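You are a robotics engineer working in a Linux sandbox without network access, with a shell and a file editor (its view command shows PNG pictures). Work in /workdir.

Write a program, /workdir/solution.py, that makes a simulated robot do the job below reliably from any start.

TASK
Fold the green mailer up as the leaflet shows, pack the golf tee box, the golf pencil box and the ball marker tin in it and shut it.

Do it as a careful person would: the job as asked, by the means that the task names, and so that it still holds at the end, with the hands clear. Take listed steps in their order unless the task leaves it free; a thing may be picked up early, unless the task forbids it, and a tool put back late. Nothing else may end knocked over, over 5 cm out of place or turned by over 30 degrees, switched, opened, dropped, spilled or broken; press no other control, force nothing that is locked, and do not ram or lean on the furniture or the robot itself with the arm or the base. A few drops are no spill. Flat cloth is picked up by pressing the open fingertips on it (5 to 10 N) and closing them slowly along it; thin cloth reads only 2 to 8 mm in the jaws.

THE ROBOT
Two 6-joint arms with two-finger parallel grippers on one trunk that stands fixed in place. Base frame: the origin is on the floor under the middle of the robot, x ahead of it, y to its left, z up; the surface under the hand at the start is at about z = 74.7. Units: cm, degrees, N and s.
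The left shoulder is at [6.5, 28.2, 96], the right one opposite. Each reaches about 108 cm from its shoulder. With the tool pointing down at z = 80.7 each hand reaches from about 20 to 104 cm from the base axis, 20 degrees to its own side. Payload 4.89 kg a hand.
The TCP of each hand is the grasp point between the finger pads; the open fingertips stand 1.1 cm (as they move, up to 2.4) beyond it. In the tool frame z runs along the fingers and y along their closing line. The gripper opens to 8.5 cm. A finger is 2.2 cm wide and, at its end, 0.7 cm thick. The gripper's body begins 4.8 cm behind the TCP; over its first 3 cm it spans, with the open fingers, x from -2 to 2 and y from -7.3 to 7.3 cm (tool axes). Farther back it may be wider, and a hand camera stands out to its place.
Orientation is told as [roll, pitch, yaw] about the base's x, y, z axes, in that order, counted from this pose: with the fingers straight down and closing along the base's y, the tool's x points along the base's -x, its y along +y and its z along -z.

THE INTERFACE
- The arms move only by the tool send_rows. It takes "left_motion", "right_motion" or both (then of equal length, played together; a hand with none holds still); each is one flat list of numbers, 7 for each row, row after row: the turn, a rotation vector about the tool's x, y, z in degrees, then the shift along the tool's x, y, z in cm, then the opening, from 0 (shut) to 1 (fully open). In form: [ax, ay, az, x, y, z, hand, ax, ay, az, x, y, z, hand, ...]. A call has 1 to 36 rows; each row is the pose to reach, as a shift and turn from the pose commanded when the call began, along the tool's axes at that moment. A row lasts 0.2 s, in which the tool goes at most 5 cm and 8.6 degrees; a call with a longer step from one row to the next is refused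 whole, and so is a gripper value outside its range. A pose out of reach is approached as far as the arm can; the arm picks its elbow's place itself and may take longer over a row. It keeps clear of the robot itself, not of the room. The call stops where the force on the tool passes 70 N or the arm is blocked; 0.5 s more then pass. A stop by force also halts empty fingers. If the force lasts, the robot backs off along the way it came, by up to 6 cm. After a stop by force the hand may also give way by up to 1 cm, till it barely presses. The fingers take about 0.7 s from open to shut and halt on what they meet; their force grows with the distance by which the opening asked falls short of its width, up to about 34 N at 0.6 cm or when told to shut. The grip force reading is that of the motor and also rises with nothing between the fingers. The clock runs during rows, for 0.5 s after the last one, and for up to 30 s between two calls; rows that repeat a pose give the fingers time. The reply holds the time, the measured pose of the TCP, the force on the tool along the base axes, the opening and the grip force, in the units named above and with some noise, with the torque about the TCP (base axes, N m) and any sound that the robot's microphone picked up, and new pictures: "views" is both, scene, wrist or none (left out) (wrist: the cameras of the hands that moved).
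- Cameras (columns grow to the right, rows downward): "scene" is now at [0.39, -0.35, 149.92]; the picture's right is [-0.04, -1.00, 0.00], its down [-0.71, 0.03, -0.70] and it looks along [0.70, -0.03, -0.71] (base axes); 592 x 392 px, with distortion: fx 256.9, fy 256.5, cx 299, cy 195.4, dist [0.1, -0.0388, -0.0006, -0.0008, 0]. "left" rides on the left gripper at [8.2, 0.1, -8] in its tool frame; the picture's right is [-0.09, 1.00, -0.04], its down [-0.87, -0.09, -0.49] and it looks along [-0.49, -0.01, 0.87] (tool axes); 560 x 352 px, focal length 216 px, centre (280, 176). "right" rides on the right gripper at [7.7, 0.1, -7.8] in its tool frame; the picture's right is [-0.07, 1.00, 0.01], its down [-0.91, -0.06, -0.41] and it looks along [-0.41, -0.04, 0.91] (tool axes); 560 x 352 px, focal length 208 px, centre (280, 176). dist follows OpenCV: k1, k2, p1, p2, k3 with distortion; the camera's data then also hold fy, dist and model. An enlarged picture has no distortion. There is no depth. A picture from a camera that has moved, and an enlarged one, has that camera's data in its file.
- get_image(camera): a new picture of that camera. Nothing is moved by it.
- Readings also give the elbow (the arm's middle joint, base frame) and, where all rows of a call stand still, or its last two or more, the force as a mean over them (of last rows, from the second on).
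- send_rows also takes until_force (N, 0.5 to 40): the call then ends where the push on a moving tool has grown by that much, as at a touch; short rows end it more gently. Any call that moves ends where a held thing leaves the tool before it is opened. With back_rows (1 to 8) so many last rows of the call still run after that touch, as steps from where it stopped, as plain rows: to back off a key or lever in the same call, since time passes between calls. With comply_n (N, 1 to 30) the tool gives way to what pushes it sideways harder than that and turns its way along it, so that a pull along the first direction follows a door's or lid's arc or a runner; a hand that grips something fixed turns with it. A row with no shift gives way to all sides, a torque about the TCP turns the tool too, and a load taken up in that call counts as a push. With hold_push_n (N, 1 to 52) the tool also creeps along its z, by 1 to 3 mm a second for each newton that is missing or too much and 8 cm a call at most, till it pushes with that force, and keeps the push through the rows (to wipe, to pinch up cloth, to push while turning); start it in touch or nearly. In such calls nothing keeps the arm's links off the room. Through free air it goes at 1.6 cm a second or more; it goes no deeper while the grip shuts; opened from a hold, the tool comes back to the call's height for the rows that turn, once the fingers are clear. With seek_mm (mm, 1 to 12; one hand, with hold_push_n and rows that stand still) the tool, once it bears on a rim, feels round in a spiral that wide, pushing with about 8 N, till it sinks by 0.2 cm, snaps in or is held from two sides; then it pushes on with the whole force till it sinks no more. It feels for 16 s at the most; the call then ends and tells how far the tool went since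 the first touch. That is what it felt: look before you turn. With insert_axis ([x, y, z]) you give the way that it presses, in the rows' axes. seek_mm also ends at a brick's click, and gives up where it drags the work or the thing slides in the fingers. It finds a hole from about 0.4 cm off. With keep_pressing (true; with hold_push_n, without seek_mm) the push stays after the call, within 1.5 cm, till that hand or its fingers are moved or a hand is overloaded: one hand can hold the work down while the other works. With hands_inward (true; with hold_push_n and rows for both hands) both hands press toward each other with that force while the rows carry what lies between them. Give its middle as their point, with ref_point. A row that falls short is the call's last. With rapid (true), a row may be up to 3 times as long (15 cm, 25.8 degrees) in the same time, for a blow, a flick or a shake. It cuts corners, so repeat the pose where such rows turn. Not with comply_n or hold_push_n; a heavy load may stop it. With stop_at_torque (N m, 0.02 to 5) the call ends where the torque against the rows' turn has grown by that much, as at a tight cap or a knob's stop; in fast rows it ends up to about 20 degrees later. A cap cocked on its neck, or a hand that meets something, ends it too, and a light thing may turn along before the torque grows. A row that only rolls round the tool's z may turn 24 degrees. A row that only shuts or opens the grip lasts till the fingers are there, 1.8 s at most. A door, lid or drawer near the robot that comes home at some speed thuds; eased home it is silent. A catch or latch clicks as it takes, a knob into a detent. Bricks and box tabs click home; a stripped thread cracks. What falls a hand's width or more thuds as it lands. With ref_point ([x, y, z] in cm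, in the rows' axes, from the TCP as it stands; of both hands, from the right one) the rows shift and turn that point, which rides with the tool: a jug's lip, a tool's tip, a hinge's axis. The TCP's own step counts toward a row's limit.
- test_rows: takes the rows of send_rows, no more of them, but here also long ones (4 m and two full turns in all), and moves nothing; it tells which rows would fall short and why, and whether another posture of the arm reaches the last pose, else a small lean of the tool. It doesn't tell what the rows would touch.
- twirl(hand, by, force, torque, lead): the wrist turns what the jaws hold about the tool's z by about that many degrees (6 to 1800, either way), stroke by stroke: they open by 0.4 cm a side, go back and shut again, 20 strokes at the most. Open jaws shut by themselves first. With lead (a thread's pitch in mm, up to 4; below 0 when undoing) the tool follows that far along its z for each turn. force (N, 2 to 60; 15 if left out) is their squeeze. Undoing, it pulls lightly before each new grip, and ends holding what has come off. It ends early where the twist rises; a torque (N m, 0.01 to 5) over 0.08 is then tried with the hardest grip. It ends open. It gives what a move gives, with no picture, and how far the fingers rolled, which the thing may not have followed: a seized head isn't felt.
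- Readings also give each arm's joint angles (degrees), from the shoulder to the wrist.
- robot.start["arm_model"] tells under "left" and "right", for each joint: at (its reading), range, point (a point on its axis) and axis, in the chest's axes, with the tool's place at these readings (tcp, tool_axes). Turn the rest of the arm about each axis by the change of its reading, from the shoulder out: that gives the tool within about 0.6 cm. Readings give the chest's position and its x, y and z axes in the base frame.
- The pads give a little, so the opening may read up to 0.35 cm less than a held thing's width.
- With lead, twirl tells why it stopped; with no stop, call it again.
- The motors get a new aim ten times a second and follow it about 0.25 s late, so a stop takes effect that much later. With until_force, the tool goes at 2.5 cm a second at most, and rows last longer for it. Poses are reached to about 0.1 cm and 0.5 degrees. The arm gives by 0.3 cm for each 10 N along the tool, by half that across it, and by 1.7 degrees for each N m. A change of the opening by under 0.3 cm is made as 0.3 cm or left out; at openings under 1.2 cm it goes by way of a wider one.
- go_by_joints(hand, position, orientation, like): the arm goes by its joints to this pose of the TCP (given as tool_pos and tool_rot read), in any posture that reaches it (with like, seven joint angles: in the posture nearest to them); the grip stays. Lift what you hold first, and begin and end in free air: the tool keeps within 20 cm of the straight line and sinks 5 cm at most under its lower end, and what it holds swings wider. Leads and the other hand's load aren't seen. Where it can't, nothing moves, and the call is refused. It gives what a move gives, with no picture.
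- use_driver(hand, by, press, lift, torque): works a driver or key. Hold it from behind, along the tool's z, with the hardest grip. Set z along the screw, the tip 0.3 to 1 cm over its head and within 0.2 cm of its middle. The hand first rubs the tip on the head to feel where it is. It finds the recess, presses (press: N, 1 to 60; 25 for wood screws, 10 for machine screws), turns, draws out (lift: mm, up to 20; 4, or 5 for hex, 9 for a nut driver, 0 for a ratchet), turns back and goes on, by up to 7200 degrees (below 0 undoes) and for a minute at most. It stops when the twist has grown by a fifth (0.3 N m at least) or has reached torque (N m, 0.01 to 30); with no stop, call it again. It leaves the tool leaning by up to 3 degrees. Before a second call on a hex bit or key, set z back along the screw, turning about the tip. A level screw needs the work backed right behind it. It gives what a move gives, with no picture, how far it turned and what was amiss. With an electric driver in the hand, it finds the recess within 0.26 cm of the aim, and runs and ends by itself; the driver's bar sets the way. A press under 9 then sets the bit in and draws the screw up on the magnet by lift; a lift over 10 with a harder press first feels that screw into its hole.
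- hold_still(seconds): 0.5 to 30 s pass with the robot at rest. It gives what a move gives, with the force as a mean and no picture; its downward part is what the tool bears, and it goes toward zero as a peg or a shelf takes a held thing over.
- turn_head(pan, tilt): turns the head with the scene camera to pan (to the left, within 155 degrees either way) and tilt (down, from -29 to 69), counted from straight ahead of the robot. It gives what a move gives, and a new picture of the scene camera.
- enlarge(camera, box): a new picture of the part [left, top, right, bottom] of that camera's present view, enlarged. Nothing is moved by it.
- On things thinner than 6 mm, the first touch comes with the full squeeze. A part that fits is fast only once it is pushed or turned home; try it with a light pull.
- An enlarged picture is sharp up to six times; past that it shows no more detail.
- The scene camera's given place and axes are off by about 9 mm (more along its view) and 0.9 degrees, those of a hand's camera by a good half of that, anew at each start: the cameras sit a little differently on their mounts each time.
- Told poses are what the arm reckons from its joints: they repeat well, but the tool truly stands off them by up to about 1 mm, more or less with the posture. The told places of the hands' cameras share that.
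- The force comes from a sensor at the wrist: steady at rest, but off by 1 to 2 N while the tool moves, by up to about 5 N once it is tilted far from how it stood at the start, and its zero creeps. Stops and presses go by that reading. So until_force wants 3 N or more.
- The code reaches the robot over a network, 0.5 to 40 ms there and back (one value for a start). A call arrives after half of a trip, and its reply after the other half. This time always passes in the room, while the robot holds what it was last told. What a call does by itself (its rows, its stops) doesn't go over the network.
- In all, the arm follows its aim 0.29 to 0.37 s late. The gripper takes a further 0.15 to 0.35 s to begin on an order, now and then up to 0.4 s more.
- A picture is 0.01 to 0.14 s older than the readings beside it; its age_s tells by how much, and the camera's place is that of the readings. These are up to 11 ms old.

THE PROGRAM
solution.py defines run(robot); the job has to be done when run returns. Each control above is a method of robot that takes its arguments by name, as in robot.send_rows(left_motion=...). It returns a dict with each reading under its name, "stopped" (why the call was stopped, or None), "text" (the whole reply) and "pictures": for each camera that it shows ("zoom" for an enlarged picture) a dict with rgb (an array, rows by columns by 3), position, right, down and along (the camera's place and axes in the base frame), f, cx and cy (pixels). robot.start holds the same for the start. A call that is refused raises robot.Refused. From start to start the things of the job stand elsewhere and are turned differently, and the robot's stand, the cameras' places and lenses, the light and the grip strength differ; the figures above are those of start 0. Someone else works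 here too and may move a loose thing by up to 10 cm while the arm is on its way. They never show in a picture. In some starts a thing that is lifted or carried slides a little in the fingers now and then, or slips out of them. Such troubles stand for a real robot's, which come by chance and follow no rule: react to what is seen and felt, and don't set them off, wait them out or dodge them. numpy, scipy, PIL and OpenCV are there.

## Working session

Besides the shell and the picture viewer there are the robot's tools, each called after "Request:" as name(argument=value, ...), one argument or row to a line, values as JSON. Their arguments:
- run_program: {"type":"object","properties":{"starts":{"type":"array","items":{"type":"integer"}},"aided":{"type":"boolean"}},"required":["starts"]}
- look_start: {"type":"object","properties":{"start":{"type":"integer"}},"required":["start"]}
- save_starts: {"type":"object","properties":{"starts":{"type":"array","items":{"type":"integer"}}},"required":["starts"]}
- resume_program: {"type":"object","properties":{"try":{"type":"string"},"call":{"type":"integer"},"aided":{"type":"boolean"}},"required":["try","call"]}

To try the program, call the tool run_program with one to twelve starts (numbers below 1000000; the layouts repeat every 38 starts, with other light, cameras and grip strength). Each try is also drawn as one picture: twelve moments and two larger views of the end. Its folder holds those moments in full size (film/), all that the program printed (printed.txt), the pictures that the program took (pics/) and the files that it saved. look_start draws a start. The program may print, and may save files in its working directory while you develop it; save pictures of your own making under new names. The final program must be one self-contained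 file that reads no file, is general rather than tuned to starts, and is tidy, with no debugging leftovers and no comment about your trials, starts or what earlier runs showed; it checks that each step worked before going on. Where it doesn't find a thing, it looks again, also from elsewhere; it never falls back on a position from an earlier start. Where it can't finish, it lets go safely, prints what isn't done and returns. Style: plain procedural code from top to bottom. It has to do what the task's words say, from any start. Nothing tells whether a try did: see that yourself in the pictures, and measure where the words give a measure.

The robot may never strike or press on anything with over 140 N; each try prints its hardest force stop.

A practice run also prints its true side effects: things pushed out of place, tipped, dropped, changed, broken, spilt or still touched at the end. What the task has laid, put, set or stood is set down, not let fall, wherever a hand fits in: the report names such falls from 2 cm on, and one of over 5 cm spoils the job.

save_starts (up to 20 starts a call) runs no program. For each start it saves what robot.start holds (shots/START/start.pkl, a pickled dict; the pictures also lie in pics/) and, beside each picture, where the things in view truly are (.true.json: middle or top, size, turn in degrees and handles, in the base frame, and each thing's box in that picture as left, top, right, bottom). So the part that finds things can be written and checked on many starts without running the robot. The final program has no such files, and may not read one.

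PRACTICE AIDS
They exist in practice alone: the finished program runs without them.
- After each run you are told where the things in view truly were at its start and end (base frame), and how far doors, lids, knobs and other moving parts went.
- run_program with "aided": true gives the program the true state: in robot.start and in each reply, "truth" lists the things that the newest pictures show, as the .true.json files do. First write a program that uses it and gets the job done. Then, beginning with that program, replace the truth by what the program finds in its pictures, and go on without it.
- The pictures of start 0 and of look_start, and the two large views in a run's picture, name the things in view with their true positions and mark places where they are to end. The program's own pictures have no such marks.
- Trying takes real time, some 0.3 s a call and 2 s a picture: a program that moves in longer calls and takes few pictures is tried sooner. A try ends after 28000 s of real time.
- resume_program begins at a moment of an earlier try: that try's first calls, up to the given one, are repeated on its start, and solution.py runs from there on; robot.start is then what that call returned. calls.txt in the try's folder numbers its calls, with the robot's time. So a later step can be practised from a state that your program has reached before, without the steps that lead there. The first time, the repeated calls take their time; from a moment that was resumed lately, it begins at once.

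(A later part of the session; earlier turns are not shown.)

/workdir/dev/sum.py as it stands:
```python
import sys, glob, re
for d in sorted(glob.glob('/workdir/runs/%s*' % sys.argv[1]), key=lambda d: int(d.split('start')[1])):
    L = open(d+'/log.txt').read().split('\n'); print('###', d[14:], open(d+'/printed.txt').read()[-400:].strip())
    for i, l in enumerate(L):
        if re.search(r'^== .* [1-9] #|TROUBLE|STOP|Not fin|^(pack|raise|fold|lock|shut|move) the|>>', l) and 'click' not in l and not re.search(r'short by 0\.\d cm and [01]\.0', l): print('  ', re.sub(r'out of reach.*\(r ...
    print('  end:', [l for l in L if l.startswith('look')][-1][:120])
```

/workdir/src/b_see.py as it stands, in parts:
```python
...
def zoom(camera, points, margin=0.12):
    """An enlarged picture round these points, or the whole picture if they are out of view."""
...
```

Request:
run_program(
  starts=[1,3,4,7,9,10,15,17],
  aided=true,
)

```text
start 1: the program ran to its end; ended at 834 s after 351 calls; force stops 0; side effects: none; picture: runs/034_start1/film.png
truly, at the start (base frame, cm): green mailer middle [36.1, 13.9, 76.1], turned -72.0 degrees; golf tee box middle [41.9, -16.2, 77.4], turned 19.0 degrees; green mailer inside top [36.5, 14.0, 76.3], turned -72.0 degrees; golf pencil box middle [43.0, -23.9, 77.1], turned 21.0 degrees; ball marker tin middle [44.3, -32.2, 77.2], turned 31.0 degrees; green mailer tuck flap middle [62.0, 22.1, 76.1], turned to -0.0 degrees (shut 90.0, open 0.0); green mailer lid middle [53.7, 19.5, 76.1], turned to -0.0 degrees (shut 90.0, open 0.0); green mailer right lid wing middle [56.8, 9.5, 76.1], turned to 0.0 degrees (shut 90.0, open 0.0); green mailer left lid wing middle [50.5, 29.4, 76.1], turned to 0.0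 degrees (shut 90.0, open 0.0); green mailer back wall middle [45.0, 16.7, 76.1], turned to -0.0 degrees (shut 90.0, open 0.0); green mailer right back ear middle [48.1, 6.2, 76.1], turned to -0.0 degrees (shut 90.0, open 0.0); green mailer left back ear middle [41.5, 27.2, 76.1], turned to 0.0 degrees (shut 90.0, open 0.0); mailer leaflet middle [87.5, 16.7, 89.3], turned -96.0 degrees; gift tray middle [43.3, -25.3, 76.5], turned 177.0 degrees; green mailer right outer wall middle [39.8, 2.0, 76.1], turned to -0.0 degrees (shut 90.0, open 0.0); green mailer left outer wall middle [32.3, 25.8, 76.1], turned to -0.0 degrees (shut 90.0, open 0.0)
truly, at the end (base frame, cm): green mailer middle [59.4, 12.3, 76.1], turned -89.0 degrees; green mailer inside top [59.8, 12.3, 76.3], turned -89.0 degrees; green mailer right wall top middle [59.5, 3.8, 83.4], turned to 88.8 degrees (shut 90.0, open 0.0); green mailer left wall top middle [59.3, 20.9, 83.4], turned to 91.6 degrees (shut 90.0, open 0.0); green mailer right lid wing middle [59.7, 4.6, 80.5], turned to 89.2 degrees (shut 90.0, open 0.0); green mailer right outer wall middle [59.5, 3.5, 79.8], turned to 89.6 degrees (shut 90.0, open 0.0); green mailer left lid wing middle [59.5, 20.1, 80.5], turned to 89.2 degrees (shut 90.0, open 0.0); green mailer left outer wall middle [59.3, 21.2, 79.8], turned to 89.6 degrees (shut 90.0, open 0.0); green mailer right inner wall middle [59.5, 4.2, 79.9], turned to 90.6 degrees (shut 90.0, open 0.0); green mailer left inner wall middle [59.3, 20.5, 79.8], turned to 87.9 degrees (shut 90.0, open 0.0); green mailer right front ear middle [56.3, 3.8, 79.7], turned to 89.5 degrees (shut 90.0, open 0.0); green mailer left front ear middle [56.2, 20.8, 79.7], turned to 89.5 degrees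 (shut 90.0, open 0.0); green mailer left back ear middle [62.4, 20.9, 79.6], turned to 89.5 degrees (shut 90.0, open 0.0); green mailer lid middle [59.4, 12.3, 83.2], turned to 91.4 degrees (shut 90.0, open 0.0); green mailer back wall middle [65.0, 12.4, 79.8], turned to 91.0 degrees (shut 90.0, open 0.0); green mailer front wall middle [53.7, 12.3, 79.8], turned to 89.3 degrees (shut 90.0, open 0.0)
truly, parts that move: green mailer tuck flap turns from 90 (shut) to 0 (open) degrees: -0 at the start, -10.2 to 113.9 on the way, 88.3 at the end; green mailer lid turns from 90 (shut) to 0 (open) degrees: -0 at the start, -5.9 to 91.4 on the way, 91.4 at the end; green mailer right lid wing turns from 90 (shut) to 0 (open) degrees: 0 at the start, 0 to 148.2 on the way, 89.2 at the end; green mailer left lid wing turns from 90 (shut) to 0 (open) degrees: 0 at the start, 0 to 150.6 on the way, 89.2 at the end; green mailer back wall turns from 90 (shut) to 0 (open) degrees: -0 at the start, -0.2 to 151 on the way, 91 at the end; green mailer right back ear turns from 90 (shut) to 0 (open) degrees: -0 at the start, -40.1 to 136.1 on the way, 89.5 at the end; green mailer left back ear turns from 90 (shut) to 0 (open) degrees: 0 at the start, -40.1 to 143.5 on the way, 89.5 at the end; green mailer right outer wall turns from 90 (shut) to 0 (open) degrees: -0 at the start, -0 to 90.3 on the way, 89.6 at the end

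start 3: the program ran to its end; ended at 850 s after 354 calls; force stops 0; side effects: none; picture: runs/034_start3/film.png
truly, at the start (base frame, cm): green mailer middle [68.5, 24.7, 75.0], turned -97.0 degrees; golf tee box middle [79.7, -7.0, 76.1], turned -139.0 degrees; green mailer inside top [68.9, 24.6, 75.1], turned -97.0 degrees; golf pencil box middle [76.2, -15.9, 76.0], turned 129.0 degrees; ball marker tin middle [72.1, -23.9, 76.1], turned 177.0 degrees; green mailer left front ear middle [60.7, 36.7, 75.0], turned to -0.0 degrees (shut 90.0, open 0.0); green mailer front wall middle [59.3, 25.7, 75.0], turned to 0.0 degrees (shut 90.0, open 0.0); green mailer left outer wall middle [70.0, 37.1, 75.0], turned to -0.0 degrees (shut 90.0, open 0.0); green mailer right front ear middle [58.2, 14.8, 75.0], turned to -0.0 degrees (shut 90.0, open 0.0); green mailer left wall top middle [70.4, 41.0, 75.0], turned to 0.0 degrees (shut 90.0, open 0.0); gift tray middle [76.1, -14.0, 75.3], turned 154.0 degrees; green mailer left inner wall middle [70.9, 44.9, 75.0], turned to 0.0 degrees (shut 90.0, open 0.0); green mailer right inner wall middle [66.2, 4.4, 75.0], turned to 0.0 degrees (shut 90.0, open 0.0); green mailer right outer wall middle [67.1, 12.2, 75.0], turned to -0.0 degrees (shut 90.0, open 0.0); green mailer left back ear middle [78.9, 34.5, 75.0], turned to 0.0 degrees (shut 90.0, open 0.0); green mailer back wall middle [77.8, 23.6, 75.0], turned to -0.0 degrees (shut 90.0, open 0.0)
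truly, at the end (base frame, cm): green mailer middle [62.7, 22.1, 75.0], turned -85.0 degrees; golf tee box middle [63.3, 27.5, 76.0], turned -177.0 degrees; green mailer inside top [63.1, 22.2, 75.1], turned -85.0 degrees; golf pencil box middle [62.7, 22.3, 75.9], turned 6.0 degrees; green mailer left wall top middle [61.9, 30.6, 82.3], turned to 90.7 degrees (shut 90.0, open 0.0); green mailer right wall top middle [63.5, 13.6, 82.3], turned to 80.5 degrees (shut 90.0, open 0.0); green mailer left lid wing middle [61.7, 29.7, 80.5], turned to 90.3 degrees (shut 90.0, open 0.0); green mailer right lid wing middle [63.2, 14.4, 80.5], turned to 89.0 degrees (shut 90.0, open 0.0); green mailer left outer wall middle [61.9, 30.9, 78.6], turned to 89.6 degrees (shut 90.0, open 0.0); green mailer right outer wall middle [63.6, 13.3, 78.6], turned to 89.7 degrees (shut 90.0, open 0.0); green mailer left back ear middle [65.0, 30.9, 78.4], turned to 89.5 degrees (shut 90.0, open 0.0); green mailer left inner wall middle [62.0, 30.2, 78.7], turned to 88.7 degrees (shut 90.0, open 0.0); green mailer right inner wall middle [63.5, 14.0, 78.8], turned to 98.9 degrees (shut 90.0, open 0.0); green mailer right front ear middle [60.4, 13.3, 78.5], turned to 89.5 degrees (shut 90.0, open 0.0); green mailer left front ear middle [58.8, 30.3, 78.5], turned to 89.5 degrees (shut 90.0, open 0.0); green mailer lid middle [62.9, 22.1, 83.2], turned to 79.3 degrees (shut 90.0, open 0.0)
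truly, parts that move: green mailer left front ear turns from 90 (shut) to 0 (open) degrees: -0 at the start, -13 to 149.1 on the way, 89.5 at the end; green mailer front wall turns from 90 (shut) to 0 (open) degrees: 0 at the start, 0 to 141.4 on the way, 89.3 at the end; green mailer left outer wall turns from 90 (shut) to 0 (open) degrees: -0 at the start, -0 to 90.3 on the way, 89.6 at the end; green mailer right front ear turns from 90 (shut) to 0 (open) degrees: -0 at the start, -13 to 149.1 on the way, 89.5 at the end; green mailer left wall top turns from 90 (shut) to 0 (open) degrees: 0 at the start, 0 to 98.1 on the way, 90.7 at the end; green mailer left inner wall turns from 90 (shut) to 0 (open) degrees: 0 at the start, 0 to 109.5 on the way, 88.7 at the end; green mailer right inner wall turns from 90 (shut) to 0 (open) degrees: 0 at the start, 0 to 110.9 on the way, 98.9 at the end; green mailer right outer wall turns from 90 (shut) to 0 (open) degrees: -0 at the start, -0 to 90.3 on the way, 89.7 at the end

start 4: the program ran to its end; ended at 839 s after 357 calls; force stops 0; side effects: none; picture: runs/034_start4/film.png
truly, at the start (base frame, cm): green mailer middle [68.3, 25.2, 75.4], turned -108.0 degrees; golf tee box middle [79.4, -24.4, 76.5], turned 180.0 degrees; green mailer inside top [68.7, 25.0, 75.5], turned -108.0 degrees; golf pencil box middle [79.3, -16.7, 76.4], turned 152.0 degrees; ball marker tin middle [76.5, -9.2, 76.5], turned 99.0 degrees; green mailer front wall middle [59.5, 28.0, 75.4], turned to -0.0 degrees (shut 90.0, open 0.0); green mailer right front ear middle [56.2, 17.4, 75.4], turned to -0.0 degrees (shut 90.0, open 0.0); green mailer right outer wall middle [64.5, 13.2, 75.4], turned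 to -0.0 degrees (shut 90.0, open 0.0); green mailer left front ear middle [62.9, 38.4, 75.4], turned to -0.0 degrees (shut 90.0, open 0.0); gift tray middle [77.8, -16.8, 75.7], turned -4.0 degrees; green mailer right wall top middle [63.3, 9.4, 75.4], turned to 0.0 degrees (shut 90.0, open 0.0); green mailer right inner wall middle [62.1, 5.7, 75.4], turned to 0.0 degrees (shut 90.0, open 0.0); green mailer left outer wall middle [72.1, 37.1, 75.4], turned to -0.0 degrees (shut 90.0, open 0.0); green mailer back wall middle [77.2, 22.3, 75.4], turned to -0.0 degrees (shut 90.0, open 0.0); green mailer right back ear middle [73.7, 11.9, 75.4], turned to -0.0 degrees (shut 90.0, open 0.0); green mailer left wall top middle [73.3, 40.9, 75.4], turned to 0.0 degrees (shut 90.0, open 0.0)
truly, at the end (base frame, cm): green mailer middle [67.3, 16.8, 75.4], turned -88.0 degrees; golf tee box middle [67.5, 22.1, 76.4], turned -178.0 degrees; green mailer inside top [67.7, 16.8, 75.5], turned -88.0 degrees; golf pencil box middle [67.1, 17.5, 76.3], turned -178.0 degrees; ball marker tin middle [69.3, 12.2, 76.4], turned 149.0 degrees; green mailer right lid wing middle [67.0, 9.2, 83.5], turned to 91.1 degrees (shut 90.0, open 0.0); green mailer right wall top middle [67.6, 8.3, 82.7], turned to 85.9 degrees (shut 90.0, open 0.0); green mailer left lid wing middle [66.5, 24.5, 83.5], turned to 89.4 degrees (shut 90.0, open 0.0); green mailer left wall top middle [67.0, 25.3, 82.7], turned to 90.5 degrees (shut 90.0, open 0.0); green mailer right outer wall middle [67.6, 8.0, 79.1], turned to 89.6 degrees (shut 90.0, open 0.0); green mailer tuck flap middle [60.6, 16.6, 87.8], turned to 52.8 degrees (shut 90.0, open 0.0); green mailer left outer wall middle [67.0, 25.7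, 79.1], turned to 89.6 degrees (shut 90.0, open 0.0); green mailer right inner wall middle [67.6, 8.7, 79.1], turned to 93.5 degrees (shut 90.0, open 0.0); green mailer right back ear middle [70.6, 8.4, 78.8], turned to 89.5 degrees (shut 90.0, open 0.0); green mailer left inner wall middle [67.0, 25.0, 79.1], turned to 89.0 degrees (shut 90.0, open 0.0); green mailer right front ear middle [64.5, 8.2, 78.9], turned to 89.5 degrees (shut 90.0, open 0.0)
truly, parts that move: green mailer front wall turns from 90 (shut) to 0 (open) degrees: -0 at the start, -0 to 141 on the way, 90.9 at the end; green mailer right front ear turns from 90 (shut) to 0 (open) degrees: -0 at the start, -12.2 to 152.4 on the way, 89.5 at the end; green mailer right outer wall turns from 90 (shut) to 0 (open) degrees: -0 at the start, -0 to 90.3 on the way, 89.6 at the end; green mailer left front ear turns from 90 (shut) to 0 (open) degrees: -0 at the start, -12.2 to 148.1 on the way, 89.5 at the end; green mailer right wall top turns from 90 (shut) to 0 (open) degrees: 0 at the start, 0 to 90.6 on the way, 85.9 at the end; green mailer right inner wall turns from 90 (shut) to 0 (open) degrees: 0 at the start, 0 to 110.8 on the way, 93.5 at the end; green mailer left outer wall turns from 90 (shut) to 0 (open) degrees: -0 at the start, -0.5 to 90.3 on the way, 89.6 at the end; green mailer back wall turns from 90 (shut) to 0 (open) degrees: -0 at the start, -0 to 150.5 on the way, 91 at the end

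start 7: the program ran to its end; ended at 925 s after 407 calls; force stops 0; side effects: none; picture: runs/034_start7/film.png
truly, at the start (base frame, cm): green mailer middle [77.6, 24.3, 75.6], turned -129.0 degrees; golf tee box middle [72.1, -11.7, 76.8], turned 165.0 degrees; green mailer inside top [77.9, 24.1, 75.7], turned -129.0 degrees; golf pencil box middle [69.7, -18.7, 76.7], turned -174.0 degrees; ball marker tin middle [69.8, -25.0, 76.7], turned -151.0 degrees; green mailer right front ear middle [63.6, 21.4, 75.6], turned to -0.0 degrees (shut 90.0, open 0.0); green mailer right inner wall middle [64.9, 8.4, 75.6], turned to 0.0 degrees (shut 90.0, open 0.0); green mailer right wall top middle [67.3, 11.4, 75.6], turned to 0.0 degrees (shut 90.0, open 0.0); green mailer right outer wall middle [69.8, 14.5, 75.6], turned to -0.0 degrees (shut 90.0, open 0.0); green mailer front wall middle [70.4, 30.1, 75.6], turned to 0.0 degrees (shut 90.0, open 0.0); gift tray middle [71.4, -19.1, 76.0], turned -178.0 degrees; green mailer right back ear middle [77.9, 10.0, 75.6], turned to 0.0 degrees (shut 90.0, open 0.0); green mailer left front ear middle [77.3, 38.7, 75.6], turned to -0.0 degrees (shut 90.0, open 0.0); green mailer back wall middle [84.9, 18.5, 75.6], turned to -0.0 degrees (shut 90.0, open 0.0); green mailer left outer wall middle [85.4, 34.1, 75.6], turned to -0.0 degrees (shut 90.0, open 0.0); green mailer right lid wing middle [85.5, 4.7, 75.6], turned to 0.0 degrees (shut 90.0, open 0.0)
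truly, at the end (base frame, cm): green mailer middle [71.2, 14.2, 75.6], turned -88.0 degrees; golf tee box middle [70.9, 19.5, 76.6], turned -178.0 degrees; green mailer inside top [71.6, 14.2, 75.7], turned -88.0 degrees; green mailer right wall top middle [71.5, 5.7, 83.0], turned to 80.3 degrees (shut 90.0, open 0.0); green mailer left wall top middle [70.9, 22.7, 82.9], turned to 87.9 degrees (shut 90.0, open 0.0); green mailer right lid wing middle [71.7, 6.5, 80.0], turned to 89.3 degrees (shut 90.0, open 0.0); green mailer left lid wing middle [71.1, 21.9, 80.0], turned to 89.2 degrees (shut 90.0, open 0.0); green mailer right outer wall middle [71.5, 5.3, 79.3], turned to 89.7 degrees (shut 90.0, open 0.0); green mailer left outer wall middle [70.9, 23.0, 79.3], turned to 89.6 degrees (shut 90.0, open 0.0); green mailer right inner wall middle [71.5, 6.0, 79.4], turned to 99.1 degrees (shut 90.0, open 0.0); green mailer left inner wall middle [70.9, 22.3, 79.3], turned to 91.5 degrees (shut 90.0, open 0.0); green mailer right front ear middle [68.3, 5.6, 79.1], turned to 89.5 degrees (shut 90.0, open 0.0); green mailer left front ear middle [67.7, 22.6, 79.1], turned to 89.5 degrees (shut 90.0, open 0.0); green mailer right back ear middle [74.6, 5.8, 79.1], turned to 89.5 degrees (shut 90.0, open 0.0); green mailer left back ear middle [73.9, 22.8, 79.1], turned to 89.5 degrees (shut 90.0, open 0.0); gift tray middle [71.4, -19.1, 76.0], turned -178.0 degrees
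truly, parts that move: green mailer right front ear turns from 90 (shut) to 0 (open) degrees: -0 at the start, -9.8 to 148.9 on the way, 89.5 at the end; green mailer right inner wall turns from 90 (shut) to 0 (open) degrees: 0 at the start, 0 to 110.3 on the way, 99.1 at the end; green mailer right wall top turns from 90 (shut) to 0 (open) degrees: 0 at the start, 0 to 87.9 on the way, 80.3 at the end; green mailer right outer wall turns from 90 (shut) to 0 (open) degrees: -0 at the start, -0 to 90.3 on the way, 89.7 at the end; green mailer front wall turns from 90 (shut) to 0 (open) degrees: 0 at the start, 0 to 139.9 on the way, 89.3 at the end; green mailer right back ear turns from 90 (shut) to 0 (open) degrees: 0 at the start, -38.4 to 141.6 on the way, 89.5 at the end; green mailer left front ear turns from 90 (shut) to 0 (open) degrees: -0 at the start, -9.8 to 148.5 on the way, 89.5 at the end; green mailer back wall turns from 90 (shut) to 0 (open) degrees: -0 at the start, -0.3 to 150.6 on the way, 91 at the end

start 9: the program ran to its end; ended at 294 s after 124 calls; force stops 0; side effects: none; picture: runs/034_start9/film.png
truly, at the start (base frame, cm): green mailer middle [38.0, 20.6, 74.5], turned -105.0 degrees; golf tee box middle [53.9, -13.8, 75.6], turned -68.0 degrees; green mailer inside top [38.4, 20.5, 74.6], turned -105.0 degrees; golf pencil box middle [44.9, -14.6, 75.5], turned -138.0 degrees; ball marker tin middle [34.6, -20.0, 75.5], turned -8.0 degrees; gift tray middle [43.7, -16.1, 74.8], turned 105.0 degrees; green mailer left back ear middle [49.7, 28.8, 74.5], turned to 0.0 degrees (shut 90.0, open 0.0); green mailer back wall middle [47.0, 18.1, 74.5], turned to -0.0 degrees (shut 90.0, open 0.0); green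 mailer left lid wing middle [58.5, 25.8, 74.5], turned to 0.0 degrees (shut 90.0, open 0.0); green mailer lid middle [55.8, 15.7, 74.5], turned to -0.0 degrees (shut 90.0, open 0.0); green mailer left outer wall middle [41.3, 32.6, 74.5], turned to -0.0 degrees (shut 90.0, open 0.0); green mailer left wall top middle [42.3, 36.5, 74.5], turned to 0.0 degrees (shut 90.0, open 0.0); green mailer left inner wall middle [43.4, 40.2, 74.5], turned to 0.0 degrees (shut 90.0, open 0.0); green mailer right lid wing middle [53.0, 5.7, 74.5], turned to 0.0 degrees (shut 90.0, open 0.0); green mailer tuck flap middle [64.2, 13.4, 74.5], turned to -0.0 degrees (shut 90.0, open 0.0); green mailer right back ear middle [43.9, 7.5, 74.5], turned to 0.0 degrees (shut 90.0, open 0.0)
truly, at the end (base frame, cm): green mailer middle [43.9, 28.2, 74.5], turned -91.0 degrees; golf tee box middle [53.9, -13.8, 75.6], turned -68.0 degrees; green mailer inside top [44.3, 28.2, 74.6], turned -91.0 degrees; golf pencil box middle [44.9, -14.6, 75.5], turned -138.0 degrees; ball marker tin middle [34.6, -20.0, 75.5], turned -8.0 degrees; green mailer right inner wall middle [43.6, 7.8, 74.5], turned to 0.3 degrees (shut 90.0, open 0.0); green mailer left inner wall middle [44.2, 48.6, 74.5], turned to 0.1 degrees (shut 90.0, open 0.0); green mailer right wall top middle [43.6, 11.8, 74.5], turned to 0.3 degrees (shut 90.0, open 0.0); green mailer left wall top middle [44.2, 44.7, 74.5], turned to 0.1 degrees (shut 90.0, open 0.0); green mailer right front ear middle [35.5, 17.4, 76.9], turned to 0.4 degrees (shut 90.0, open 0.0); green mailer left front ear middle [35.9, 39.4, 76.9], turned to 0.1 degrees (shut 90.0, open 0.0); green mailer right outer wall middle [43.7, 15.7, 74.5], turned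 to -0.0 degrees (shut 90.0, open 0.0); green mailer left outer wall middle [44.1, 40.7, 74.5], turned to 0.0 degrees (shut 90.0, open 0.0); green mailer right back ear middle [52.9, 17.1, 74.5], turned to 0.9 degrees (shut 90.0, open 0.0); green mailer left back ear middle [53.2, 39.1, 74.5], turned to 0.1 degrees (shut 90.0, open 0.0); green mailer front wall middle [35.6, 28.4, 77.0], turned to 43.5 degrees (shut 90.0, open 0.0)
truly, parts that move: green mailer left back ear turns from 90 (shut) to 0 (open) degrees: 0 at the start, 0 to 0.2 on the way, 0.1 at the end; green mailer back wall turns from 90 (shut) to 0 (open) degrees: -0 at the start, -0.1 to -0 on the way, 0 at the end; green mailer left lid wing turns from 90 (shut) to 0 (open) degrees: 0 at the start, 0 to 0.1 on the way, 0 at the end; green mailer lid turns from 90 (shut) to 0 (open) degrees: -0 at the start, -0 to 0.1 on the way, -0 at the end; green mailer left outer wall turns from 90 (shut) to 0 (open) degrees: -0 at the start, -0 to 0.1 on the way, 0 at the end; green mailer left wall top turns from 90 (shut) to 0 (open) degrees: 0 at the start, 0 to 0.1 on the way, 0.1 at the end; green mailer left inner wall turns from 90 (shut) to 0 (open) degrees: 0 at the start, 0 to 0.1 on the way, 0.1 at the end; green mailer right lid wing turns from 90 (shut) to 0 (open) degrees: 0 at the start, 0 to 0.9 on the way, 0.9 at the end

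start 10: the program ran to its end; ended at 477 s after 202 calls; force stops 1, the hardest at 70 N; side effects: none; picture: runs/034_start10/film.png
truly, at the start (base frame, cm): green mailer middle [41.3, 24.4, 75.2], turned -98.0 degrees; golf tee box middle [56.5, -13.4, 76.3], turned -178.0 degrees; green mailer inside top [41.7, 24.3, 75.3], turned -98.0 degrees; golf pencil box middle [56.9, -5.6, 76.2], turned -41.0 degrees; ball marker tin middle [56.8, 2.9, 76.2], turned 1.0 degrees; gift tray middle [56.9, -5.6, 75.5], turned -13.0 degrees; green mailer right lid wing middle [58.0, 11.4, 75.2], turned to 0.0 degrees (shut 90.0, open 0.0); green mailer right back ear middle [48.8, 12.2, 75.2], turned to 0.0 degrees (shut 90.0, open 0.0); green mailer right inner wall middle [38.4, 4.2, 75.2], turned to 0.0 degrees (shut 90.0, open 0.0); green mailer left back ear middle [52.0, 34.0, 75.2], turned to 0.0 degrees (shut 90.0, open 0.0); green mailer left lid wing middle [61.0, 32.1, 75.2], turned to 0.0 degrees (shut 90.0, open 0.0); green mailer left inner wall middle [44.2, 44.6, 75.2], turned to 0.0 degrees (shut 90.0, open 0.0); green mailer left wall top middle [43.7, 40.7, 75.2], turned to 0.0 degrees (shut 90.0, open 0.0); green mailer right wall top middle [39.0, 8.1, 75.2], turned to 0.0 degrees (shut 90.0, open 0.0); green mailer left outer wall middle [43.1, 36.8, 75.2], turned to -0.0 degrees (shut 90.0, open 0.0); green mailer right outer wall middle [39.5, 12.0, 75.2], turned to -0.0 degrees (shut 90.0, open 0.0)
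truly, at the end (base frame, cm): green mailer middle [50.5, 28.4, 75.2], turned -100.0 degrees; golf tee box middle [56.5, -13.5, 76.3], turned -178.0 degrees; green mailer inside top [50.9, 28.4, 75.3], turned -100.0 degrees; golf pencil box middle [56.9, -5.7, 76.2], turned -41.0 degrees; ball marker tin middle [56.8, 2.8, 76.2], turned 1.0 degrees; green mailer right lid wing middle [55.5, 17.0, 87.9], turned to 1.2 degrees (shut 90.0, open 0.0); green mailer tuck flap middle [58.2, 27.1, 96.6], turned to 0.9 degrees (shut 90.0, open 0.0); green mailer lid middle [57.4, 27.2, 87.9], turned to 0.7 degrees (shut 90.0, open 0.0); green mailer right back ear middle [55.3, 16.5, 78.6], turned to -16.3 degrees (shut 90.0, open 0.0); green mailer left lid wing middle [59.2, 37.5, 87.9], turned to 0.1 degrees (shut 90.0, open 0.0); green mailer right front ear middle [41.3, 18.9, 78.2], turned to 0.4 degrees (shut 90.0, open 0.0); green mailer right wall top middle [47.6, 12.2, 75.2], turned to 0.2 degrees (shut 90.0, open 0.0); green mailer right outer wall middle [48.3, 16.1, 75.2], turned to 0.0 degrees (shut 90.0, open 0.0); green mailer right inner wall middle [47.0, 8.3, 75.2], turned to 0.2 degrees (shut 90.0, open 0.0); green mailer back wall middle [56.5, 27.4, 78.8], turned to 83.7 degrees (shut 90.0, open 0.0); green mailer left inner wall middle [54.0, 48.5, 75.2], turned to 0.1 degrees (shut 90.0, open 0.0)
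truly, parts that move: green mailer right lid wing turns from 90 (shut) to 0 (open) degrees: 0 at the start, 0 to 1.4 on the way, 1.2 at the end; green mailer right back ear turns from 90 (shut) to 0 (open) degrees: 0 at the start, -39.8 to 1.6 on the way, -16.3 at the end; green mailer right inner wall turns from 90 (shut) to 0 (open) degrees: 0 at the start, 0 to 1.3 on the way, 0.2 at the end; green mailer left back ear turns from 90 (shut) to 0 (open) degrees: 0 at the start, -39.8 to 0.5 on the way, -20.5 at the end; green mailer left lid wing turns from 90 (shut) to 0 (open) degrees: 0 at the start, 0 to 0.2 on the way, 0.1 at the end; green mailer left inner wall turns from 90 (shut) to 0 (open) degrees: 0 at the start, 0 to 0.2 on the way, 0.1 at the end; green mailer left wall top turns from 90 (shut) to 0 (open) degrees: 0 at the start, 0 to 0.2 on the way, 0.2 at the end; green mailer right wall top turns from 90 (shut) to 0 (open) degrees: 0 at the start, 0 to 2.9 on the way, 0.2 at the end

start 15: the program ran to its end; ended at 829 s after 351 calls; force stops 0; side effects: none; picture: runs/034_start15/film.png
truly, at the start (base frame, cm): green mailer middle [82.2, 27.2, 74.6], turned -171.0 degrees; golf tee box middle [75.9, -16.6, 75.8], turned -86.0 degrees; green mailer inside top [82.2, 26.8, 74.7], turned -171.0 degrees; golf pencil box middle [67.8, -21.8, 75.7], turned 75.0 degrees; ball marker tin middle [59.4, -22.3, 75.7], turned -40.0 degrees; green mailer right front ear middle [69.9, 34.5, 74.6], turned to -0.0 degrees (shut 90.0, open 0.0); gift tray middle [68.9, -21.0, 75.0], turned 113.0 degrees; green mailer front wall middle [80.7, 36.4, 74.6], turned to 0.0 degrees (shut 90.0, open 0.0); green mailer right outer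 wall middle [69.8, 25.3, 74.6], turned to -0.0 degrees (shut 90.0, open 0.0); green mailer right wall top middle [65.9, 24.6, 74.6], turned to 0.0 degrees (shut 90.0, open 0.0); green mailer right inner wall middle [62.0, 24.0, 74.6], turned to 0.0 degrees (shut 90.0, open 0.0); green mailer left front ear middle [91.6, 38.0, 74.6], turned to -0.0 degrees (shut 90.0, open 0.0); green mailer right back ear middle [72.7, 16.4, 74.6], turned to 0.0 degrees (shut 90.0, open 0.0); green mailer back wall middle [83.6, 18.0, 74.6], turned to -0.0 degrees (shut 90.0, open 0.0); green mailer left outer wall middle [94.5, 29.1, 74.6], turned to -0.0 degrees (shut 90.0, open 0.0); green mailer left wall top middle [98.5, 29.8, 74.6], turned to 0.0 degrees (shut 90.0, open 0.0)
truly, at the end (base frame, cm): green mailer middle [63.5, 11.8, 74.6], turned -87.0 degrees; green mailer inside top [63.9, 11.8, 74.7], turned -87.0 degrees; green mailer right wall top middle [64.0, 3.3, 81.9], turned to 85.5 degrees (shut 90.0, open 0.0); green mailer left wall top middle [63.0, 20.3, 81.9], turned to 90.5 degrees (shut 90.0, open 0.0); green mailer right lid wing middle [63.7, 4.1, 79.8], turned to 90.2 degrees (shut 90.0, open 0.0); green mailer left lid wing middle [62.9, 19.5, 79.8], turned to 89.1 degrees (shut 90.0, open 0.0); green mailer right outer wall middle [64.0, 3.0, 78.3], turned to 89.6 degrees (shut 90.0, open 0.0); green mailer left outer wall middle [63.0, 20.6, 78.3], turned to 89.6 degrees (shut 90.0, open 0.0); green mailer right inner wall middle [64.0, 3.7, 78.3], turned to 93.9 degrees (shut 90.0, open 0.0); green mailer left inner wall middle [63.0, 19.9, 78.3], turned to 89.0 degrees (shut 90.0, open 0.0); green mailer right front ear middle [60.8, 3.1, 78.1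], turned to 89.5 degrees (shut 90.0, open 0.0); green mailer left front ear middle [59.9, 20.1, 78.1], turned to 89.5 degrees (shut 90.0, open 0.0); green mailer left back ear middle [66.1, 20.5, 78.0], turned to 89.5 degrees (shut 90.0, open 0.0); green mailer lid middle [63.6, 11.8, 82.5], turned to 82.7 degrees (shut 90.0, open 0.0); gift tray middle [68.9, -21.0, 75.0], turned 113.0 degrees; green mailer tuck flap middle [58.1, 11.5, 79.8], turned to 96.4 degrees (shut 90.0, open 0.0)
truly, parts that move: green mailer right front ear turns from 90 (shut) to 0 (open) degrees: -0 at the start, -11.1 to 150 on the way, 89.5 at the end; green mailer front wall turns from 90 (shut) to 0 (open) degrees: 0 at the start, 0 to 140.5 on the way, 89.5 at the end; green mailer right outer wall turns from 90 (shut) to 0 (open) degrees: -0 at the start, -0 to 90.3 on the way, 89.6 at the end; green mailer right wall top turns from 90 (shut) to 0 (open) degrees: 0 at the start, -0.2 to 85.8 on the way, 85.5 at the end; green mailer right inner wall turns from 90 (shut) to 0 (open) degrees: 0 at the start, 0 to 110.4 on the way, 93.9 at the end; green mailer left front ear turns from 90 (shut) to 0 (open) degrees: -0 at the start, -11.1 to 146.8 on the way, 89.5 at the end; green mailer right back ear turns from 90 (shut) to 0 (open) degrees: 0 at the start, -38.4 to 141.2 on the way, 89.5 at the end; green mailer back wall turns from 90 (shut) to 0 (open) degrees: -0 at the start, -0.7 to 150.6 on the way, 91 at the end

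start 17: the program ran to its end; ended at 874 s after 371 calls; force stops 0; side effects: none; picture: runs/034_start17/film.png
truly, at the start (base frame, cm): green mailer middle [70.6, 16.7, 76.1], turned -150.0 degrees; golf tee box middle [60.1, -6.1, 77.3], turned -63.0 degrees; green mailer inside top [70.8, 16.4, 76.2], turned -150.0 degrees; golf pencil box middle [53.3, -9.9, 77.1], turned 88.0 degrees; ball marker tin middle [46.0, -12.6, 77.2], turned -78.0 degrees; green mailer right front ear middle [56.5, 19.3, 76.1], turned to -0.0 degrees (shut 90.0, open 0.0); green mailer right lid wing middle [70.6, -4.4, 76.1], turned to 0.0 degrees (shut 90.0, open 0.0); green mailer front wall middle [66.0, 24.8, 76.1], turned to 0.0 degrees (shut 90.0, open 0.0); green mailer tuck flap middle [84.0, -6.9, 76.1], turned to -0.0 degrees (shut 90.0, open 0.0); gift tray middle [51.7, -9.3, 76.5], turned 118.0 degrees; green mailer right outer wall middle [59.7, 10.6, 76.1], turned to -0.0 degrees (shut 90.0, open 0.0); green mailer left front ear middle [75.6, 30.2, 76.1], turned to -0.0 degrees (shut 90.0, open 0.0); green mailer lid middle [79.7, 0.7, 76.1], turned to -0.0 degrees (shut 90.0, open 0.0); green mailer right wall top middle [56.2, 8.6, 76.1], turned to 0.0 degrees (shut 90.0, open 0.0); green mailer right inner wall middle [52.8, 6.7, 76.1], turned to 0.0 degrees (shut 90.0, open 0.0); green mailer right back ear middle [65.5, 3.3, 76.1], turned to 0.0 degrees (shut 90.0, open 0.0)
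truly, at the end (base frame, cm): green mailer middle [66.3, 20.1, 76.1], turned -79.0 degrees; golf tee box middle [66.1, 21.3, 77.2], turned -169.0 degrees; green mailer inside top [66.7, 20.2, 76.2], turned -79.0 degrees; golf pencil box middle [66.4, 18.8, 78.8], turned 12.0 degrees; ball marker tin middle [68.7, 15.9, 77.1], turned -68.0 degrees; green mailer right wall top middle [68.0, 11.8, 83.4], turned to 85.0 degrees (shut 90.0, open 0.0); green mailer left wall top middle [64.7, 28.5, 83.4], turned to 89.6 degrees (shut 90.0, open 0.0); green mailer right lid wing middle [67.4, 12.5, 82.3], turned to 91.1 degrees (shut 90.0, open 0.0); green mailer left lid wing middle [64.4, 27.6, 82.3], turned to 88.9 degrees (shut 90.0, open 0.0); green mailer left back ear middle [67.7, 29.1, 79.6], turned to 89.5 degrees (shut 90.0, open 0.0); green mailer right outer wall middle [68.0, 11.4, 79.8], turned to 89.6 degrees (shut 90.0, open 0.0); green mailer right front ear middle [64.9, 11.1, 79.7], turned to 89.5 degrees (shut 90.0, open 0.0); green mailer right inner wall middle [67.9, 12.1, 79.9], turned to 94.4 degrees (shut 90.0, open 0.0); green mailer left outer wall middle [64.6, 28.8, 79.8], turned to 89.6 degrees (shut 90.0, open 0.0); green mailer left inner wall middle [64.8, 28.1, 79.8], turned to 89.8 degrees (shut 90.0, open 0.0); green mailer right back ear middle [71.0, 12.4, 79.6], turned to 89.5 degrees (shut 90.0, open 0.0)
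truly, parts that move: green mailer right front ear turns from 90 (shut) to 0 (open) degrees: -0 at the start, -11.8 to 148.5 on the way, 89.5 at the end; green mailer right lid wing turns from 90 (shut) to 0 (open) degrees: 0 at the start, 0 to 152.8 on the way, 91.1 at the end; green mailer front wall turns from 90 (shut) to 0 (open) degrees: 0 at the start, 0 to 140.8 on the way, 88.9 at the end; green mailer tuck flap turns from 90 (shut) to 0 (open) degrees: -0 at the start, -10.6 to 111.4 on the way, 102.3 at the end; green mailer right outer wall turns from 90 (shut) to 0 (open) degrees: -0 at the start, -0 to 90.3 on the way, 89.6 at the end; green mailer left front ear turns from 90 (shut) to 0 (open) degrees: -0 at the start, -11.8 to 149.2 on the way, 89.5 at the end; green mailer lid turns from 90 (shut) to 0 (open) degrees: -0 at the start, -5.6 to 74.6 on the way, 73.1 at the end; green mailer right wall top turns from 90 (shut) to 0 (open) degrees: 0 at the start, -0.1 to 90 on the way, 85 at the end
```

```bash
cd /workdir && python3 dev/sum.py 034
```

```text
### 034_start1 
  end: look #351 t834 at 59.4,12.3,-89.3 ag 0.74 err 0.03,-0.01,0.3 z0.08 L=100 LWT=84/92 LIW=95/88 RWT=84/89 RIW=95/91
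### 034_start3 
   Not finished: could not shut the lid
  end: look #352 t844 at 62.7,22.0,-84.5 ag 0.92 err -0.06,-0.01,-0.5 z0.04 L=79 T=96 LWT=84/91 LIW=95/89 RWT=84/80 RIW=95/99
### 034_start4 
   Not finished: could not shut the lid
  end: look #355 t833 at 67.2,17.0,-87.6 ag 0.90 err 0.25,0.06,-0.4 z0.01 L=56 T=49/53 LWT=84/90 LIW=95/89 LW=97/89
### 034_start7 
   pack the golf pencil box: the golf pencil box is not between the fingers
   TROUBLE #290 L0.00 F0,1,-2 R4.00 F-1,0,-1 M0.0,-0.2,0 t0 RIW=99 RWT=80
   == pack golf pencil box 1 #311
  end: look #407 t925 at 71.2,14.2,-87.9 ag 0.86 err 0.03,-0.03,-0.1 z0.01 L=99 RWT=84/80 RIW=95/99
### 034_start9 
   >>#33 right hand  the arm would meet the other arm; short by 0.2 cm and 4.0 degrees)
   >>#34 right hand  the arm would meet the other arm; short by 0.7 cm and 7.0 degrees)
   == raise the front wall 1 #42
   >>#49 right hand  the arm would meet the other arm; short by 2.1 cm and 8.0 degrees)
   >>#50 right hand  the arm would meet the other arm; short by 1.0 cm and 3.0 degrees)
   == raise the front wall 2 #58
   >>#65 right hand  the arm would meet the other arm; short by 2.0 cm and 7.0 degrees)
   >>#66 right hand  the arm would meet the other arm; short by 1.0 cm and 2.0 degrees)
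   == raise the front wall 3 #74
   >>#81 right hand  the arm would meet the other arm; short by 2.0 cm and 7.0 degrees)
   >>#82 right hand  the arm would meet the other arm; short by 0.8 cm and 2.0 degrees)
   == raise the front wall 4 #90
   >>#97 right hand  the arm would meet the other arm; short by 2.0 cm and 7.0 degrees)
   >>#98 right hand  the arm would meet the other arm; short by 0.8 cm and 2.0 degrees)
   == raise the front wall 5 #106
   >>#113 right hand  the arm would meet the other arm; short by 2.0 cm and 7.0 degrees)
   >>#114 right hand  the arm would meet the other arm; short by 0.8 cm and 2.0 degrees)
   Not finished: could not raise the front wall
  end: look #122 t289 at 44.0,28.2,-91.3 ag 0.92 err -0.01,-0.10,0.3 z0.06 FW=44/44
### 034_start10 
   >>#43 right hand  the arm would meet the other arm; short by 0.2 cm and 4.0 degrees)
   >>#44 right hand  the arm would meet the other arm; short by 0.9 cm and 8.0 degrees)
   == raise the front wall 1 #52
   >>#59 right hand  the arm would meet the other arm; short by 1.2 cm and 4.0 degrees)
   >>#60 right hand  the arm would meet the other arm; short by 0.9 cm and 2.0 degrees)
   == raise the front wall 2 #68
   >>#75 right hand  the arm would meet the other arm; short by 1.1 cm and 4.0 degrees)
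   >>#76 right hand  the arm would meet the other arm; short by 0.9 cm and 2.0 degrees)
   == raise the front wall 3 #84
   >>#91 right hand  the arm would meet the other arm; short by 1.1 cm and 4.0 degrees)
   >>#92 right hand  the arm would meet the other arm; short by 0.9 cm and 2.0 degrees)
   STOP#116 stopped in row 2 (right hand): the force on the tool passed its limit at 70 N (the reading
   raise the back wall: a move was stopped in row 2 (right hand): the force on the tool passed its limit at 70 N (the readings are from after the stop); 
   TROUBLE #116 L3.11 F-0,-4,-1 R0.00 F1,-0,2 M-0.6,-0.1,-0 t1 BW=6 FW=60 L=3 T=-3
   == raise the back wall 1 #124
   >>#165 right hand  the arm would meet the other arm; short by 3.0 cm and 1.0 degrees)
   == move the mailer 1 #170
   >>#175 right hand  the arm would meet the other arm; short by 2.6 cm and 0.0 degrees)
   == move the mailer 2 #180
   >>#185 right hand  the arm would meet the other arm; short by 2.6 cm and 2.0 degrees)
   == move the mailer 3 #190
   >>#195 right hand  the arm would meet the other arm; short by 2.7 cm and 1.0 degrees)
   Not finished: could not move the mailer
  end: look #200 t470 at 50.4,28.4,-99.9 ag 0.94 err -0.00,0.05,-0.1 z0.06 FW=60 BW=83/84 LBE=-19 RBE=-19/-16
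### 034_start15 
  end: look #351 t829 at 63.5,11.9,-86.6 ag 0.85 err 0.08,-0.02,-0.4 z0.08 T=84 LWT=84/90 LIW=95/89
### 034_start17 
   STOP#361 stopped in row 17 (left hand): the force on the tool changed by as much as was asked; the
   shut the lid: the lid is blocked
   TROUBLE #361 L8.57 F1,-0,2 R0.00 F3,-2,2 M0.0,-2.7,14 t0 T=102 L=75
   Not finished: could not shut the lid
  end: look #369 t867 at 66.4,20.2,-79.1 ag 0.85 err 0.12,-0.15,0.1 z0.06 L=74 T=102 LWT=84/90 LIW=95/90
```

```bash
cd /workdir && for s in 1 7 3 4 15 17; do echo "## $s"; grep -B1 -A5 '== shut the lid 0' runs/034_start$s/log.txt | grep -E '^(look|tucked|shut)' | sed -E 's/ [LR](WT|IW)=[0-9/]+//g' | head -3| cut -c1-120; done; python3 - <<'E'
from PIL import Image, ImageDraw
import glob,re
W=Image.new('RGB',(4*360,2*250))
for i,s in enumerate((3,4,15,17)):
    d='/workdir/runs/034_start%d'%s; n=int(re.search(r'tucked #(\d+)',open(d+'/log.txt').read())[1])
    fs=sorted(glob.glob(d+'/pics/*zoom.png'))
    im=Image.open(fs[-5 if s==17 else -4]).convert('RGB'); w,h=im.size; im=im.crop((w*.2,h*.2,w*.8,h*.9)); im.thumbnail((360,250)); W.paste(im,(i*360,0))
    im=Image.open(fs[-3]).convert('RGB'); w,h=im.size; im=im.crop((0,h*.25,w,h)); im.thumbnail((360,250)); W.paste(im,(i*360,250))
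W.save('/workdir/pics/s.png')
E
```

```text
## 1
look #333 t782 at 59.5,12.3,-89.3 ag 0.70 err 0.04,-0.15,-0.7 z0.08 T=47/48
tucked #340 L7.80 F1,1,6 R0.00 F-1,-2,22 M0.0,-0.1,-1 t0 T=114 L=60
shut #343 L8.56 F-0,-0,4 R0.00 F-1,-1,22 M0.0,-0.1,-1 t0 T=88 L=91
## 7
look #388 t873 at 71.4,14.1,-87.7 ag 0.80 err 0.03,-0.16,-0.3 z0.01 T=45/46
tucked #396 L7.88 F-1,2,8 R0.00 F3,2,20 M0.0,-0.2,-0 t0 L=59 T=112
shut #399 L8.56 F-0,-1,4 R0.00 F3,2,20 M0.0,-0.2,-0 t0 L=91 T=88
## 3
look #333 t790 at 63.5,22.0,-88.1 ag 0.78 err -0.02,-0.07,0.1 z0.04 T=46/48
tucked #341 L7.83 F-0,2,6 R0.00 F1,-0,23 M-0.0,-0.1,0 t0 L=60 T=113
shut #344 L8.59 F-2,9,27 R0.00 F-1,-2,22 M-0.1,-0.8,3 t0 L=80 T=98
## 4
look #336 t779 at 67.4,17.0,-88.0 ag 0.78 err 0.23,-0.08,0.0 z0.01 T=45/47
tucked #344 L7.92 F-1,-0,16 R0.00 F-2,-0,20 M0.2,-0.1,0 t0 L=53 T=110
shut #347 L8.60 F-1,4,13 R0.00 F-1,-1,20 M0.2,-0.1,0 t0 L=87 T=47
## 15
look #333 t778 at 63.7,11.9,-86.8 ag 0.74 err 0.12,-0.20,-0.2 z0.08 T=46/48
tucked #340 L7.92 F2,1,6 R0.00 F1,1,22 M0.1,-0.2,-0 t0 L=61 T=112
shut #343 L8.58 F-2,8,22 R0.00 F1,2,21 M0.1,-0.2,-0 t0 L=83 T=96
## 17
look #352 t824 at 69.1,19.8,-92.6 ag 0.76 err 0.23,-0.18,-0.4 z0.06 T=48/50
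tucked #359 L8.08 F1,2,6 R0.00 F2,-4,22 M0.2,-0.2,-0 t0 T=111 L=58
shut the lid: the lid is blocked
```

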